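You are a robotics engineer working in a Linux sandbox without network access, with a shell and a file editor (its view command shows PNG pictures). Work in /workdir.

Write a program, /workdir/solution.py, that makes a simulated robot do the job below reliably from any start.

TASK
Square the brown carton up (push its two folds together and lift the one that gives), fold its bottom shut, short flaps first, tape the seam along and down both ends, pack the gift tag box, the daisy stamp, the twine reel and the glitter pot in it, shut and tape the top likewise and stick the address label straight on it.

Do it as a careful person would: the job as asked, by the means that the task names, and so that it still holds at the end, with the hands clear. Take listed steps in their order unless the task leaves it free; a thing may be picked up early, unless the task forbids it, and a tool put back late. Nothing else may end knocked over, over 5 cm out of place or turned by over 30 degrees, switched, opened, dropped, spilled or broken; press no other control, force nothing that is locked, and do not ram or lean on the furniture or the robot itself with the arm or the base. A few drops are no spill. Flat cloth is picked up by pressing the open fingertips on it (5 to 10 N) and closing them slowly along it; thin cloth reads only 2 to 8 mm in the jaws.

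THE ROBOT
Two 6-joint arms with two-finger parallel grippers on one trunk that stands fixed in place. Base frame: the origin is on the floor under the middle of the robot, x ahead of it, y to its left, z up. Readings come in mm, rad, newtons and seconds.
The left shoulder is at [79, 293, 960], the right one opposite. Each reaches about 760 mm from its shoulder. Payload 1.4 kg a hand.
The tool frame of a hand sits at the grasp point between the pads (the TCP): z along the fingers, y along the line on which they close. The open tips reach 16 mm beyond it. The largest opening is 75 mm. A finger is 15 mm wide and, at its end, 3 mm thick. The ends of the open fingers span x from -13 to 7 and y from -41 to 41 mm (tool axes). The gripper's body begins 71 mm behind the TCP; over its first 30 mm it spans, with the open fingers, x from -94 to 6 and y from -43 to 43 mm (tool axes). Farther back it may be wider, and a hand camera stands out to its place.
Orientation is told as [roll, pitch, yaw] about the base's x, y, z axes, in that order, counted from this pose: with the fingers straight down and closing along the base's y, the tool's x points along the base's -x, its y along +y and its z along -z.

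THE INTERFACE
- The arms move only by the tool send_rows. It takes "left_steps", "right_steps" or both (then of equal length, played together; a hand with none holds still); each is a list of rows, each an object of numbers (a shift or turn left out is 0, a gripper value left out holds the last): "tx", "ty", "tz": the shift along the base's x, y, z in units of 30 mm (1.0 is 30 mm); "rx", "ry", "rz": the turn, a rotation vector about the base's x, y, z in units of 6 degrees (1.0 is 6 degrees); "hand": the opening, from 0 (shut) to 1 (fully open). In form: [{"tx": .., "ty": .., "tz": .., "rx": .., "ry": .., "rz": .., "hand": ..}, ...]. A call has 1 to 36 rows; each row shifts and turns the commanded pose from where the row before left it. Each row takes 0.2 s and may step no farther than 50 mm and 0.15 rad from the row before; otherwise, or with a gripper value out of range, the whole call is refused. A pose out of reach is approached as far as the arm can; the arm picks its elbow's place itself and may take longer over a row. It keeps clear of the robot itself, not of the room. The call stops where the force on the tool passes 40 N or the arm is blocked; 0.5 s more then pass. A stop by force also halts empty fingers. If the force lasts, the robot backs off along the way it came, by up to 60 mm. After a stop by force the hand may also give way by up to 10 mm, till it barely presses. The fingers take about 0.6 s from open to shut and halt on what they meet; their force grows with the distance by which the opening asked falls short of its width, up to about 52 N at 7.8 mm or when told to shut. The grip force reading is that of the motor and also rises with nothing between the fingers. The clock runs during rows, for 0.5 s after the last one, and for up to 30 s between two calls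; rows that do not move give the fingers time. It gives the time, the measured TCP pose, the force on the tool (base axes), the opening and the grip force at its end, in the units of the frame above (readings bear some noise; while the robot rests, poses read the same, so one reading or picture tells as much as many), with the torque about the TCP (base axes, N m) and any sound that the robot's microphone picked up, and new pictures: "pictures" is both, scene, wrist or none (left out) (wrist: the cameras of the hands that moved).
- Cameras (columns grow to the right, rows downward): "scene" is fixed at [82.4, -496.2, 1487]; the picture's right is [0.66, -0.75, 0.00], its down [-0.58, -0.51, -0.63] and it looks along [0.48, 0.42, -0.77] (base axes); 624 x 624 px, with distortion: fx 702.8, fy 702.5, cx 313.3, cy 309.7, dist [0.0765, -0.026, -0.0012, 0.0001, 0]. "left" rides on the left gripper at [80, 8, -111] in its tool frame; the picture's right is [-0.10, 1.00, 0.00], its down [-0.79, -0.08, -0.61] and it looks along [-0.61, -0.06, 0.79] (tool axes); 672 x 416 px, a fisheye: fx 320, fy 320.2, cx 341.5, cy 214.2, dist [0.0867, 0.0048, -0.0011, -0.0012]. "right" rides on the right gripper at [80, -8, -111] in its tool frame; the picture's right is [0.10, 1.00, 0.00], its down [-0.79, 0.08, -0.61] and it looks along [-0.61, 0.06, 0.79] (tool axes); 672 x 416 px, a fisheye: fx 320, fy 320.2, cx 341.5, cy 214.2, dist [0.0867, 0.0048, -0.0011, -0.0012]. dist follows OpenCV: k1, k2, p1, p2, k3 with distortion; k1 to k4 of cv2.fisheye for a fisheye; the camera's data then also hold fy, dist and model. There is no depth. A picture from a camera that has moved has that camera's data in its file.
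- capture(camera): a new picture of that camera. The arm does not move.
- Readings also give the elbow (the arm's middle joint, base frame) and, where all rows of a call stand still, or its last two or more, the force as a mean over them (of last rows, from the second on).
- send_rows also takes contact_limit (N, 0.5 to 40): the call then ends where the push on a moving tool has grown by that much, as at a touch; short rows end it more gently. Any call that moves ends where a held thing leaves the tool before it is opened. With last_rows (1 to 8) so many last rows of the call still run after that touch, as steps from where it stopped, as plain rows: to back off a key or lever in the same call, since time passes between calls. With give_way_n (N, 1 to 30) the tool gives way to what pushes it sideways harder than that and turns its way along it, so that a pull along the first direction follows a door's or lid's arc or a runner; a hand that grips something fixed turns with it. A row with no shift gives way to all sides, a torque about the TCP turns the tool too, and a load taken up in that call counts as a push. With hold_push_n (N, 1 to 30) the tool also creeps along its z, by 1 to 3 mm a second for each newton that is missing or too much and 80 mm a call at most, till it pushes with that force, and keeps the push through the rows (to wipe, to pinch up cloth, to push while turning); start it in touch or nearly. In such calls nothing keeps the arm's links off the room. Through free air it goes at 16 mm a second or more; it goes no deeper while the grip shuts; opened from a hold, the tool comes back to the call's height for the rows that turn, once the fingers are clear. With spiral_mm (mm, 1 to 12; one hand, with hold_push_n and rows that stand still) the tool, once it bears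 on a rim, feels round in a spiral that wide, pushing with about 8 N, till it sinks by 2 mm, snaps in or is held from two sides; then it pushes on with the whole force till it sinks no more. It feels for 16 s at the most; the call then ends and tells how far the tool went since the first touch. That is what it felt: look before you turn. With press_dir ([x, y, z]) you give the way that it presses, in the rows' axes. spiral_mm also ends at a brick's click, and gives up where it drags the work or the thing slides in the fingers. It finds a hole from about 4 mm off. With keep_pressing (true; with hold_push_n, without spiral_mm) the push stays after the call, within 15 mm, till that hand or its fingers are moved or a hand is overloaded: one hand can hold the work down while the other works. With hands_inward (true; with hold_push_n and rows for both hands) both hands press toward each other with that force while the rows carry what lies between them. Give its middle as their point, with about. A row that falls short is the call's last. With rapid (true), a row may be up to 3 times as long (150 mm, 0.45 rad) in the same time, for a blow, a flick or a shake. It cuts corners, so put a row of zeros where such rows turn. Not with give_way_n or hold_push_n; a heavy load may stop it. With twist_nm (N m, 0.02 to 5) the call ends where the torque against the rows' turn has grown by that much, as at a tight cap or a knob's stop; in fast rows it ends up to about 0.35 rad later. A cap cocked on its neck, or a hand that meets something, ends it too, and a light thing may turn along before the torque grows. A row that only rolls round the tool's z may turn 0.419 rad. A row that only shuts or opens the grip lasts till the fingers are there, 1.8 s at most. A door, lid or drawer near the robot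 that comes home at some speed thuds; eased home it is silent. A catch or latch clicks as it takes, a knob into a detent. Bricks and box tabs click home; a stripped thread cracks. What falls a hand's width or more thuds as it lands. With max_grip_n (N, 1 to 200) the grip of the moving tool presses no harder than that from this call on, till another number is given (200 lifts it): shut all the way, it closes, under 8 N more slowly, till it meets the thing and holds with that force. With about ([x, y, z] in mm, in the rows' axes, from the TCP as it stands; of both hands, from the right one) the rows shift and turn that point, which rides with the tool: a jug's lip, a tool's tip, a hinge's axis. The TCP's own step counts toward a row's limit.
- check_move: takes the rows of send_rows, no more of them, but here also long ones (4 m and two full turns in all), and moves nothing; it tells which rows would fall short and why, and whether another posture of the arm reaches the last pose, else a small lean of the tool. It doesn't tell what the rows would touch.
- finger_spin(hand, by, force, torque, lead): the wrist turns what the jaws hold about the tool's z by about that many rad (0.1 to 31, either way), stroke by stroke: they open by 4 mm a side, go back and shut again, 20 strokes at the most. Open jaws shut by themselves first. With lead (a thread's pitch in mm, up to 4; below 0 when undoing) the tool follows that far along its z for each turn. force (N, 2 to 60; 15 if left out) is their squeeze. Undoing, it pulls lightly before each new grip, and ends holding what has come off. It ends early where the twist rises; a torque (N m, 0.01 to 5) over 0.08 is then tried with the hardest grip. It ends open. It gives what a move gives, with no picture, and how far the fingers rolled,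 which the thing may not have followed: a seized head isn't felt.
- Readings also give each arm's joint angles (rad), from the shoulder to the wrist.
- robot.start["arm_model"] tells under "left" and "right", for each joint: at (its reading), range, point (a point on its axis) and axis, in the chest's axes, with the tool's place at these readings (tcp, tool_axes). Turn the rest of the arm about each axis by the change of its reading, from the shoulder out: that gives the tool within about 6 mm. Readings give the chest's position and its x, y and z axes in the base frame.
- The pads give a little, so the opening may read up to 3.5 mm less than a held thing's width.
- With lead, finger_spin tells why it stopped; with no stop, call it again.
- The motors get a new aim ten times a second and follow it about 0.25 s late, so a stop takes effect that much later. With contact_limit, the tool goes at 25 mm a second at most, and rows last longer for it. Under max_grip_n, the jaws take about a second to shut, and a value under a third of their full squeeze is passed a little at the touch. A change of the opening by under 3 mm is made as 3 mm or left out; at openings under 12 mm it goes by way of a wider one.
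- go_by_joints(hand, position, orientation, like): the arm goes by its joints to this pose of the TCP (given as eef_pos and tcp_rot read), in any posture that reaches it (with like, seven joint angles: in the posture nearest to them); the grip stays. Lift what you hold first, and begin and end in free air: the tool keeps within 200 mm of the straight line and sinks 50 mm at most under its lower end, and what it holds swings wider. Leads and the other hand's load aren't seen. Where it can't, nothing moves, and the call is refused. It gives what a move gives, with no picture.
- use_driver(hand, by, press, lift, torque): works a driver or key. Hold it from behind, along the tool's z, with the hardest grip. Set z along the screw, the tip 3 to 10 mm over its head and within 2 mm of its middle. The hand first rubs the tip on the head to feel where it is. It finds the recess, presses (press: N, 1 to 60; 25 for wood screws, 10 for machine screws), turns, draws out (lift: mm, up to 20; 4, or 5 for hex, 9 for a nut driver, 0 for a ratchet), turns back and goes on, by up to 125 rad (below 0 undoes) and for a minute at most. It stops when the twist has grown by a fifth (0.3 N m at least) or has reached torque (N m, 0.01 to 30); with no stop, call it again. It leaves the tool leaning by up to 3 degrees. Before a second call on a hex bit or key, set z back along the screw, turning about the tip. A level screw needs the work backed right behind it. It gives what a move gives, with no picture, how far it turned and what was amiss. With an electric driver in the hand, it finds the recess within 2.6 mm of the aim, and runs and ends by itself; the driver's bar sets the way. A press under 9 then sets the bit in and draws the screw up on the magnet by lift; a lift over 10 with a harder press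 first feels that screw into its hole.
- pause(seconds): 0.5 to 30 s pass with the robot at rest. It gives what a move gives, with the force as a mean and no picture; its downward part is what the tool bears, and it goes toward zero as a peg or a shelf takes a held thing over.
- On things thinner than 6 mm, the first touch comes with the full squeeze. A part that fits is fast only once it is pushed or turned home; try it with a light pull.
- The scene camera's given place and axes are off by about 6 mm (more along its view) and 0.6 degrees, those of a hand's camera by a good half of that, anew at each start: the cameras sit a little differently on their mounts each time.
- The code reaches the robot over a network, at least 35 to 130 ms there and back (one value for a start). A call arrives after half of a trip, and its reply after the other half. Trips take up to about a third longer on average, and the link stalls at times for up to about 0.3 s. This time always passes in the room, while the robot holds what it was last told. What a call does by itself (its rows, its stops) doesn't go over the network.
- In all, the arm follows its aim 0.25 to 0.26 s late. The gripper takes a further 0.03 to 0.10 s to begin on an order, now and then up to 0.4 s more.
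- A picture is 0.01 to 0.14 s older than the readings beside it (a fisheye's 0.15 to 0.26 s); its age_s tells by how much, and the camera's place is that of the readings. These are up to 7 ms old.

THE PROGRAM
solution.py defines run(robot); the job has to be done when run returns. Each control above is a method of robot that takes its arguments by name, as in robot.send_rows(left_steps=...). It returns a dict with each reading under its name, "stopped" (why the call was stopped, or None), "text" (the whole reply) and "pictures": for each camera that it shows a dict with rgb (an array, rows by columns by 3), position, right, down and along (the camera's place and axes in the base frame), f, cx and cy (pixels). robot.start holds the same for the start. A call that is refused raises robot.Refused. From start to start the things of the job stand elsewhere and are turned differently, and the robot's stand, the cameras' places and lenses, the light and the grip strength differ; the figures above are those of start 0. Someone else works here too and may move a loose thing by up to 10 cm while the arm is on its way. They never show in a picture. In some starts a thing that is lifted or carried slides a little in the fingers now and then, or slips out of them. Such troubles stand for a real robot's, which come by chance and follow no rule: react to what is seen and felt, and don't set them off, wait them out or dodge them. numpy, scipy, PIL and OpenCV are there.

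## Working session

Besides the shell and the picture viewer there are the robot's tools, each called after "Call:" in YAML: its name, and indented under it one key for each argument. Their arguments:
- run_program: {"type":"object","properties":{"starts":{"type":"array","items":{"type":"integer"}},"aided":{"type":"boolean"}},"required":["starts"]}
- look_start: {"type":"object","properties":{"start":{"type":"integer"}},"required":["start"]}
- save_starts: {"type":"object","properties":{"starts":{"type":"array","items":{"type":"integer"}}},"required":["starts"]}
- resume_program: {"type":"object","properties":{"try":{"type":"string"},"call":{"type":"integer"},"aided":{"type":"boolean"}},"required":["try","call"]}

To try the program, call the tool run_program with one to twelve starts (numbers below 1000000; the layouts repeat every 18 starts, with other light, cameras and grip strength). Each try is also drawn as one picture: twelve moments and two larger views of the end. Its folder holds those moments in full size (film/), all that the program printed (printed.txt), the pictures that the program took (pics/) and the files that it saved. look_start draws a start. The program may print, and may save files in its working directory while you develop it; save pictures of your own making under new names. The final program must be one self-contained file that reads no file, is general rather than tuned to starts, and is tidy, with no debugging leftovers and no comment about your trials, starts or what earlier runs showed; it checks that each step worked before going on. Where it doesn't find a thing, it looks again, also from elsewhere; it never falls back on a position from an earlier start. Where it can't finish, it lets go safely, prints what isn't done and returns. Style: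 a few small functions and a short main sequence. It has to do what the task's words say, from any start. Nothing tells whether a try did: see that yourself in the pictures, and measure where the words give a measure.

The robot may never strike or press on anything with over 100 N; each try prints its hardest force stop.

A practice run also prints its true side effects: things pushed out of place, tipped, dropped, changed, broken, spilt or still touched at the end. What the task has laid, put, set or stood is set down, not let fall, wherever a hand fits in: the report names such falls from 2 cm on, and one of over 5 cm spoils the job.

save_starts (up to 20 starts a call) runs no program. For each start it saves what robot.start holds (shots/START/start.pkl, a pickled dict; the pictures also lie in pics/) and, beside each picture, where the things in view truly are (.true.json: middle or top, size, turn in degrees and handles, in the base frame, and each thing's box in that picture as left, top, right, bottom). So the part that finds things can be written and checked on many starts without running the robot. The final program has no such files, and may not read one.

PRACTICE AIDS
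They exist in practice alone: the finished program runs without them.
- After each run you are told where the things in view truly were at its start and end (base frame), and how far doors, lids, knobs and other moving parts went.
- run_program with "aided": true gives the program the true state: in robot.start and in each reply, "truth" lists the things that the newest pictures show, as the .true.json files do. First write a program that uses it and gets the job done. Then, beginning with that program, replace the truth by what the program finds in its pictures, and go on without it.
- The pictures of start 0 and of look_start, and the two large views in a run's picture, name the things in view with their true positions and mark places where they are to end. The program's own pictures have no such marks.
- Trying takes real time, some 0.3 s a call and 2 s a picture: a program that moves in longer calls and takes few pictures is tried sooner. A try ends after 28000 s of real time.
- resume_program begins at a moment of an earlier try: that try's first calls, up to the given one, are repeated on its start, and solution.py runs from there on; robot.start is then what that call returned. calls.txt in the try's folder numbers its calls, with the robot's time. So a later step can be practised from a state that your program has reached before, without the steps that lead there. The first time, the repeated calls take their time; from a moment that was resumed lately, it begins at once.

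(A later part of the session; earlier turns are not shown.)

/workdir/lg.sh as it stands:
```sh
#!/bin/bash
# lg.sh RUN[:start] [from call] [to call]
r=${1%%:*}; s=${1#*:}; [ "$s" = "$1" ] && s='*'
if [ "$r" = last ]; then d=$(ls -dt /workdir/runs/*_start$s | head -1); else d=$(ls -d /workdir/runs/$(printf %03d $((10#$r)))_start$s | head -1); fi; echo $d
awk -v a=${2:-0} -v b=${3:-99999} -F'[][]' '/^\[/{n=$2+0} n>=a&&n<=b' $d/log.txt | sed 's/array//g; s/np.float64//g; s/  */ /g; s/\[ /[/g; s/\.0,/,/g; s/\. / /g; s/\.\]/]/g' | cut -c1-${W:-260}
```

View /workdir/v/a.png

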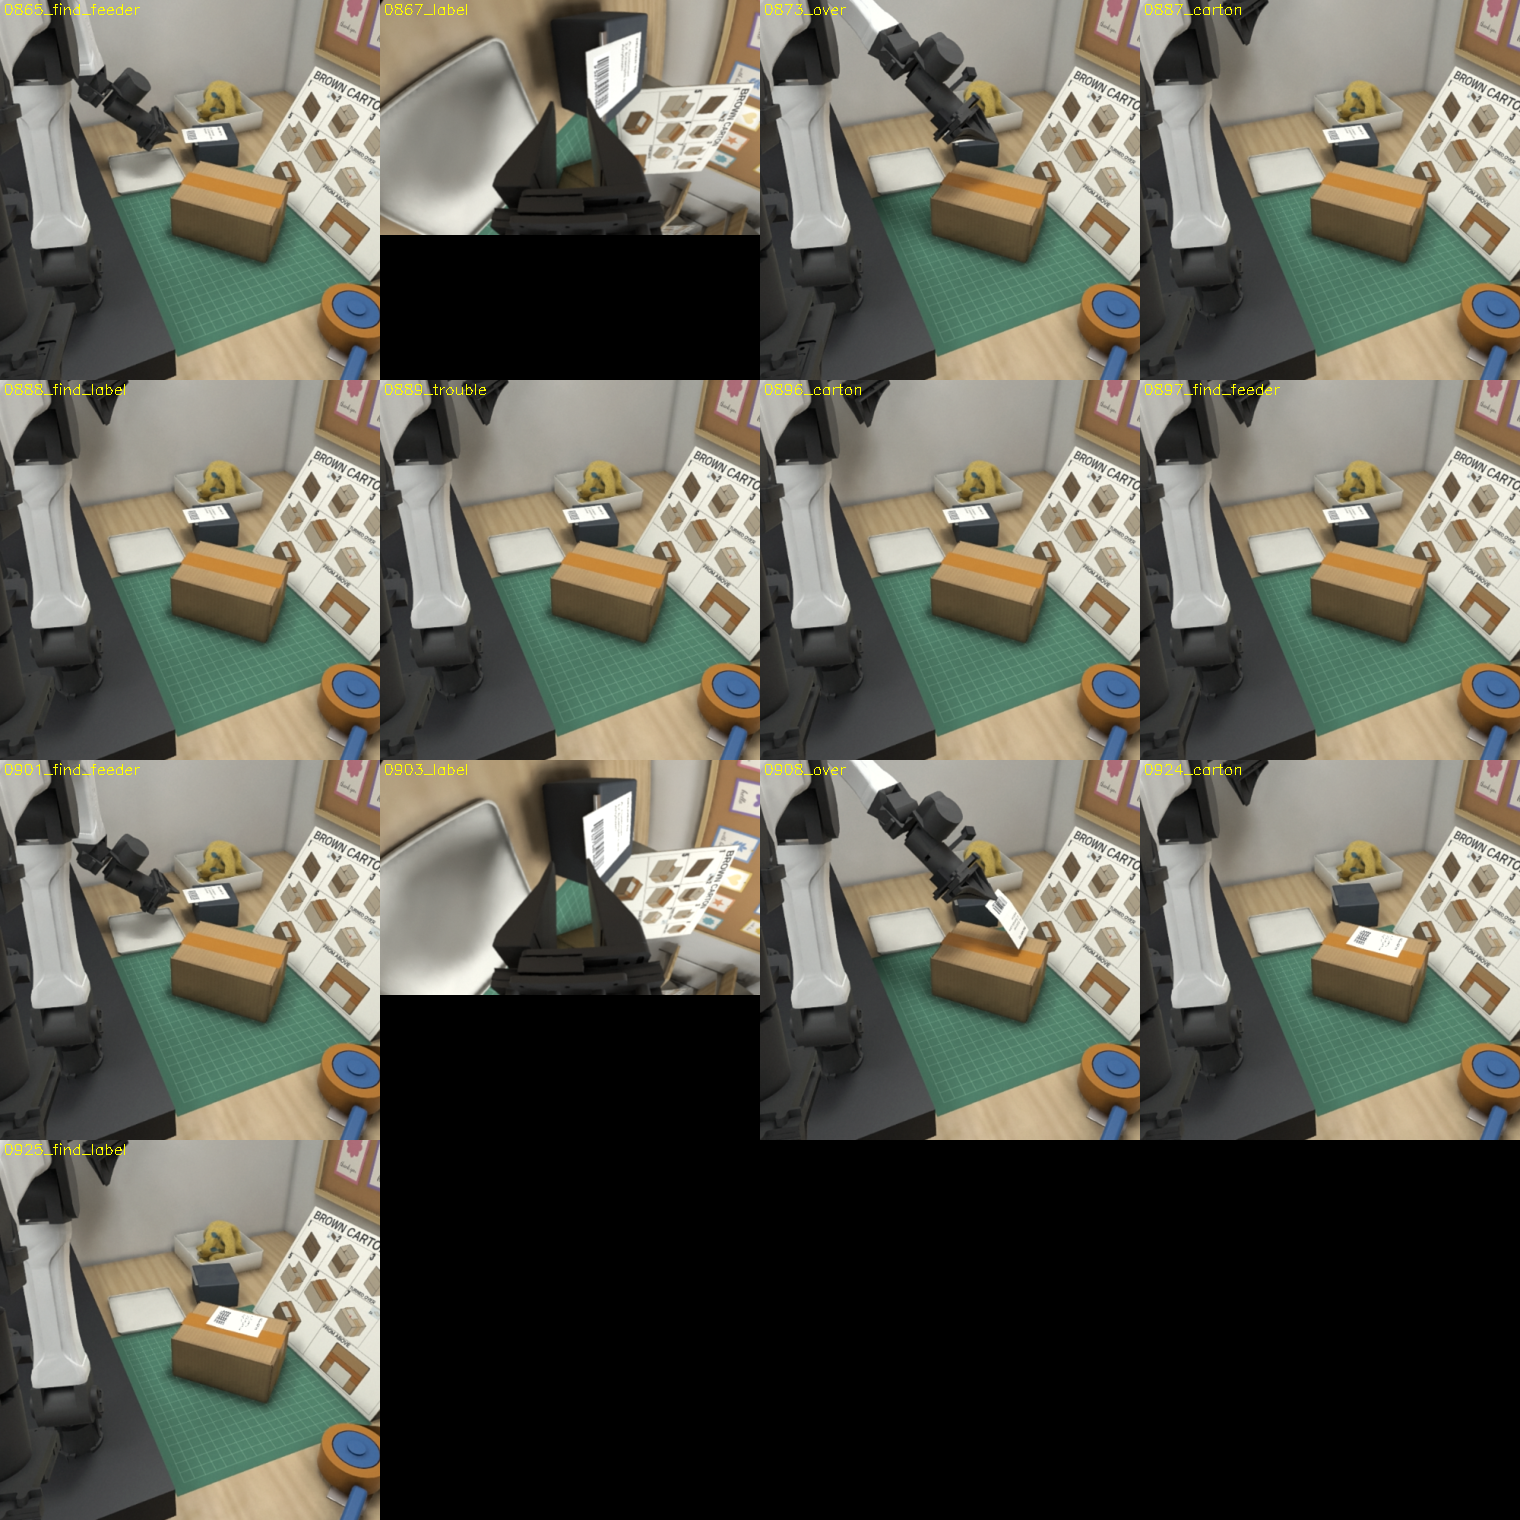

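```bash
cd /workdir; sed -n '868,870p;904,906p;955,959p' runs/102_start46/trace.txt | cut -c1-260; W=200 ./lg.sh 102:46 100 135 | grep -v "fit\|CHECKP" | cut -c1-170; W=200 ./lg.sh 102:40 66 270 | grep -v "fit\|CHECKP\|approach" | cut -c1-170
```

```text
868 t=1675.7 send_rows [('left_steps', 5)] stick_label/lay_label/move stopped=None L [415.1, 177.6, 833.8] F[-2.7, 0.8, 1.7] w26.0 
869 t=1677.7 send_rows [('left_steps', 6)] stick_label/lay_label/grip stopped=None L [417.8, 175.9, 838.0] F[-2.5, 0.2, 1.9] w0.0 
870 t=1681.5 send_rows [('left_steps', 16)] stick_label/lay_label stopped=None L [399.8, 178.6, 924.3] F[-0.5, 1.7, -2.6] w0.0 
904 t=1750.4 send_rows [('left_steps', 5)] stick_label/lay_label/move stopped=None L [418.1, 177.6, 833.4] F[-2.0, 0.3, 1.9] w26.0 
905 t=1752.4 send_rows [('left_steps', 6)] stick_label/lay_label/grip stopped=None L [424.0, 174.2, 844.1] F[-2.5, 0.2, 4.3] w0.0 
906 t=1756.2 send_rows [('left_steps', 16)] stick_label/lay_label stopped=None L [402.1, 179.3, 922.0] F[1.9, -0.5, -3.6] w0.0 
955 t=1912.3 send_rows [('right_steps', 2)] return_gun/swing_gun/move stopped=None R [382.9, -520.3, 782.5] F[-2.0, 0.6, -0.2] w21.7 
956 t=1913.3 send_rows [('right_steps', 2)] return_gun/swing_gun/move stopped=None R [382.2, -520.5, 781.9] F[-1.0, 0.2, 0.2] w21.7 
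957 t=1914.1 send_rows [('right_steps', 1)] return_gun/swing_gun/set_free stopped=None R [380.0, -521.0, 780.2] F[-1.5, 1.3, 9.0] w21.7 
958 t=1915.1 send_rows [('right_steps', 3), ('max_grip_n', 200)] return_gun/swing_gun/set_free/grip stopped=stopped in row 2 (right hand): the force on the tool passed its limit at 40 N (the readings are from after the stop); the commanded pose is now the meas
959 t=1916.7 send_rows [('right_steps', 5)] return_gun/swing_gun/set_free/move stopped=None R [358.0, -518.9, 837.7] F[1.2, -0.5, -1.9] w59.8 stops so far: 1, the hardest at 40 N
/workdir/runs/102_start46
[100] left tip [-0.3 -5.4 -2.8]
[101] [408 -108 742] -91.0 0 open [0.1 16.9 8.9] [2.7 -13.1 -1 ] 372.6
[102] [408 -109 742] -92.0 0 lw3 open [-2.4 28.1 9.7] [-0.3 -21.2 -0.4] 373.5
[103] [408 -111 742] -92.0 0 lw24 open [-1.4 24.3 9.4] [-1.1 -24 3.5] 363.8
[104] [406 -117 743] -90.0 1 lw48 open [-2.4 8 -3.1] [-2.4 -8 0.9] 339.9
[105] [409 -170 754] -90.0 7 lw103 open [3 0.2 -1.3] [-2.4 -3.3 0.6] 240.3
[106] [408 -173 742] -91.0 0 lw39 open [0.8 -0.3 2.5] [-0.1 1.2 0.4] 387.7
[108] located [406.1 -222.8 792.7] shear -48.4 moved [10.5 0.1] err [-1.7 7.5 -0.2] 0.8 tilt 0 flaps [0 0 0 0] lw39
[108] ===== stand it up
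[109] located [406.1 -222.9 792.7] shear -48.4 moved [0.1 0.1] err [-1.6 7.5 -0.2] 0.7 tilt 0 flaps [0 0 0 0] lw39
[109] rehearsed stand_up [0] 3.9
[109] plan right 93.5 3.9 stand/stand_up
[116] approach [4.1 0.5]
[118] pinched [0.0]
[118] TROUBLE the fingers missed the flap persist/stand/stand_up/pinch/expect
[119] [416 -168 742] -91.0 0 lw25 trouble
[126] located [412.1 -230.4 775.7] shear -63.8 moved [19.5 0.2] err [-3.3 6.4 -0.2] 0.5 tilt 0 flaps [0 0 0 0] 
[126] plan right 97.7 6.7 stand/erect/open_up/plan_opening
[126] plan left 99.9 0.2 stand/erect/open_up/plan_opening
[126] strength 23.0 24.0 -0.26200263022938486 -0.3090169943749474
[126] plan right 0 0.8 stand/erect/open_up
[130] approach [0.5 0.2]
[135] left tip [-0.7 -6.7 -1.6]
/workdir/runs/102_start40
[66] find daisy stamp scene score 0.82 moved [58.2 0.2] err [7.6 -0.1] -0.9
[67] find twine reel scene score 0.82 moved [61.5 0 ] err [8 1] -1.2
[68] find glitter pot scene score 0.61 moved [61.4 0 ] err [9.6 3.3] -1.2
[68] ===== open the carton
[69] located [502 -188 748] shear -85.3 moved [42 24.5] err [8.9 4.6 -0.2] -0.6 tilt 0 flaps [0 0 0 0] 
[69] rehearsed trial [1] 0.2
[69] plan left 106.6 7.7 erect/lay_out/drag_flat
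[69] plan right 108.6 8.6 erect/lay_out/drag_flat
[82] [525 -123 742] -114.0 0 l [-2.7 2 -2.3] [-0.5 0.5 -7 ] r [-5.4 0.6 -8.2] [-0 0.6 -10.1]
[85] [512 -122 742] -111.0 0 l [-3.4 -3.7 -3.8] [-5.1 -0.3 -6.8] r [-19.9 -4.7 -8.5] [-4.2 -1.5 -10.2]
[88] [482 -130 742] -108.0 0 l [-1.9 -0.7 -3.9] [-5.4 -1.1 -8 ] r [-17.4 -3.4 -8.3] [-4.6 -1.9 -9.6]
[91] [451 -137 742] -104.0 0 l [0.6 1.8 -4.1] [-4.7 -1.4 -9.7] r [-17.2 -1.7 -8.3] [-4.5 -1.6 -9.8]
[94] [427 -142 742] -101.0 0 l [-4.2 1.6 -3.9] [-4.5 -1 -10 ] r [-21.3 -2.7 -8.1] [-4.7 -1.6 -9.6]
[98] located [421.3 -211.9 748 ] shear -85.3 moved [19.6 0.8] err [9.2 5.1 -0.2] -0.2 tilt 0 flaps [0 0 0 0] 
[98] rehearsed trial [1] 0.2
[98] plan left 108.5 8.7 erect/lay_out/drag_flat
[98] plan right 108.5 8.5 erect/lay_out/drag_flat
[107] [427 -142 742] -101.0 0 l [-0.9 4.5 -4.2] [0.2 0.3 -7.7] r [-0.1 1.2 -7.5] [0.7 -0.4 -10.9]
[110] [427 -142 742] -101.0 0 l [-3.7 3.8 -3.8] [-2.1 0.9 -6.7] r [-6.1 0.6 -8.7] [-1.7 -0.7 -11 ]
[113] [427 -142 743] -101.0 1 l [-7.4 3.5 -6.3] [-3.4 1.6 -5.3] r [-10.6 -0.2 -7.7] [-2.4 -0.7 -11 ]
[116] [427 -142 744] -101.0 1 l [-10.5 3.2 -7.1] [-4 1.2 -5.2] r [-14.9 -0.6 -7.6] [-3.2 -0.7 -10.8]
[119] [424 -142 743] -100.0 1 l [-11.5 1.7 -5.9] [-4.6 0.9 -5.2] r [-19.2 -0.7 -7.8] [-4 -0.6 -10.4]
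[123] located [419.7 -212.4 748 ] shear -85.3 moved [17.9 2.1] err [9 5 -0.2] 0.1 tilt 0 flaps [0 0 0 0] 
[123] rehearsed trial [1] 0.2
[123] plan left 108.7 8.7 erect/lay_out/drag_flat
[123] plan right 108.5 8.5 erect/lay_out/drag_flat
[132] [424 -142 743] -100.0 1 l [-2.5 5.1 -4.9] [-0.4 0.6 -7.4] r [-2.7 0.1 -7.7] [0.5 -0.4 -11 ]
[135] [424 -142 742] -100.0 0 l [-4 6.1 -5.3] [-2.8 1.4 -5.9] r [-8.4 -0.2 -8.9] [-1.9 -0.7 -11 ]
[138] [424 -142 743] -100.0 1 l [-6.2 5.7 -6.1] [-3.5 1.8 -5.1] r [-12.4 -0.8 -7.6] [-2.7 -0.7 -10.9]
[141] [424 -142 744] -100.0 1 l [-9.8 5.1 -8.1] [-3.8 1.5 -5.2] r [-14.4 -0.8 -6.2] [-3.7 -0.7 -10.6]
[144] [423 -142 744] -99.0 1 l [-11 3.5 -6.4] [-4.3 1.1 -5.2] r [-20.3 -1.5 -7.3] [-4.5 -0.6 -10.1]
[148] located [419.2 -212.8 748 ] shear -85.3 moved [17.3 2.6] err [8.7 4.6 -0.2] -0.4 tilt 0 flaps [0 0 0 0] 
[148] plan right 101.6 5.6 erect/open_up/plan_opening
[148] plan left 99.1 0.2 erect/open_up/plan_opening
[148] strength 23.0 28.0 -0.14224425972292404 -0.17364817766693033
[148] plan right 0 1.4 erect/open_up
[157] left tip [-0.6 -5 -2.8]
[158] STOPPED stopped in row 6 (left hand): the force on the tool passed its limit at 40 N (the readings are from after the stop); the commanded pose is now the measured 
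[158] TROUBLE a hand was stopped: stopped in row 6 (left hand): the force on the tool passed its limit at 40 N (the readings are from after the stop); the commanded pose 
[159] [424 -140 742] -99.0 0 trouble
[166] located [420.7 -207.3 748.2] shear -85.2 moved [5.8 1.4] err [9.1 4.9 -0.2] -0.8 tilt 0 flaps [0 0 0 0] 
[166] rehearsed trial [1] 0.2
[166] plan left 108.7 8.7 erect/lay_out/drag_flat
[166] plan right 108.5 8.5 erect/lay_out/drag_flat
[176] [426 -137 743] -101.0 1 l [-3.8 5.3 -5.7] [-0.6 0.9 -7.3] r [-1.9 0.5 -7.1] [0.5 -0.4 -10.8]
[179] [426 -137 743] -100.0 1 l [-4.7 5.1 -4.8] [-3.1 1.2 -5.8] r [-6.7 -1.1 -7.8] [-1.8 -1.3 -10.9]
[182] [426 -137 744] -100.0 1 l [-8.4 3.1 -6.8] [-3.8 1.1 -5.4] r [-11.4 -2.7 -7.4] [-2.4 -1.5 -10.9]
[185] [425 -137 744] -100.0 1 l [-11.3 1.5 -7.3] [-4.3 0.6 -5.5] r [-15.6 -3.9 -7.5] [-3.2 -1.8 -10.6]
[188] [421 -138 743] -98.0 1 l [-10.5 -0.3 -5.6] [-4.7 0.1 -5.7] r [-20.3 -4.1 -7.8] [-4.1 -1.9 -10.1]
[192] located [418.3 -209.3 748.2] shear -85.2 moved [17.3 3.5] err [8.7 4.3 -0.2] -0.5 tilt 0 flaps [0 0 0 0] 
[192] rehearsed trial [1] 0.2
[192] plan left 108.8 8.8 erect/lay_out/drag_flat
[192] plan right 108.5 8.5 erect/lay_out/drag_flat
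[201] [421 -138 743] -98.0 1 l [-2.1 4.7 -5 ] [-0.1 0.5 -7.9] r [-1.7 0.6 -6.8] [0.4 -0.5 -10.7]
[204] [421 -138 742] -98.0 0 l [-2.1 6.1 -5.7] [-1.8 0.3 -7.6] r [-8.4 -0.5 -8.6] [-1.9 -1 -10.9]
[207] [421 -138 742] -98.0 0 l [-4.4 3.8 -5.2] [-2.1 1 -6.7] r [-12.4 -1.9 -8.5] [-2.6 -1.1 -10.9]
[210] [421 -138 742] -98.0 0 l [-6.1 2.2 -5 ] [-2.8 0.9 -6.2] r [-16.1 -2.8 -7.9] [-3.3 -1.3 -10.6]
[213] [421 -138 742] -98.0 0 l [-8.6 0.6 -5.5] [-3.4 0.5 -6.1] r [-20.2 -3.6 -7.8] [-4.2 -1.4 -10.2]
[217] located [418.5 -209.8 748.2] shear -85.2 moved [17.3 3.7] err [8.7 4.8 -0.2] -0.4 tilt 0 flaps [0 0 0 0] 
[217] rehearsed trial [1] 0.2
[217] plan left 108.8 8.8 erect/lay_out/drag_flat
[217] plan right 108.6 8.6 erect/lay_out/drag_flat
[227] [421 -139 743] -98.0 1 l [-3.3 3.3 -4.2] [-0.3 0.4 -7.7] r [-2.1 0.4 -6.9] [0.3 -0.7 -10.5]
[230] [421 -139 742] -98.0 0 l [-3.6 4.8 -3.9] [-2.4 0.6 -6.4] r [-8.8 -0.4 -8.8] [-2.1 -1.1 -10.9]
[233] [421 -139 742] -98.0 0 l [-4.9 3.7 -3.6] [-3 1.5 -5.2] r [-12.2 -1.4 -8.6] [-2.7 -1.1 -10.8]
[236] [421 -139 742] -98.0 0 l [-7.6 1.9 -4 ] [-3.4 1.2 -5.1] r [-16.3 -2 -7.8] [-3.5 -1.2 -10.6]
[239] [420 -139 742] -98.0 0 l [-8.5 1.1 -4 ] [-3.9 0.7 -5.1] r [-20.6 -2.5 -7 ] [-4.4 -1.1 -10.1]
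[243] located [418 -210.2 748.2] shear -85.2 moved [16.7 4 ] err [8.7 4.5 -0.2] -0.0 tilt 0 flaps [0 0 0 0] 
[243] plan right 101.7 5.7 erect/open_up/plan_opening
[243] plan left 99.1 0.2 erect/open_up/plan_opening
[243] strength 23.0 27.0 -0.14224425972292404 -0.17364817766693033
[243] plan right 0 1.5 erect/open_up
[248] STOPPED stopped in row 4 (right hand): the force on the tool passed its limit at 40 N (the readings are from after the stop); the commanded pose is now the measured
[248] TROUBLE a hand was stopped: stopped in row 4 (right hand): the force on the tool passed its limit at 40 N (the readings are from after the stop); the commanded pose
[249] [420 -139 742] -98.0 0 trouble
[256] located [418.1 -209.9 747.8] shear -85.5 moved [0.6 0 ] err [8.8 4.9 -0.2] 0.0 tilt 0 flaps [0 0 0 0] 
[256] rehearsed trial [1] 0.2
[256] plan left 108.8 8.8 erect/lay_out/drag_flat
[256] plan right 108.6 8.6 erect/lay_out/drag_flat
[265] [420 -139 743] -98.0 1 l [-3.9 3.6 -4.9] [-0.4 0.7 -7.4] r [-3.4 0.4 -7.3] [0.2 -0.5 -10.4]
[268] [420 -139 742] -98.0 0 l [-3.2 3.9 -3.2] [-2.5 0.7 -6.2] r [-8.4 -0.8 -8.3] [-2.2 -1 -10.9]
```

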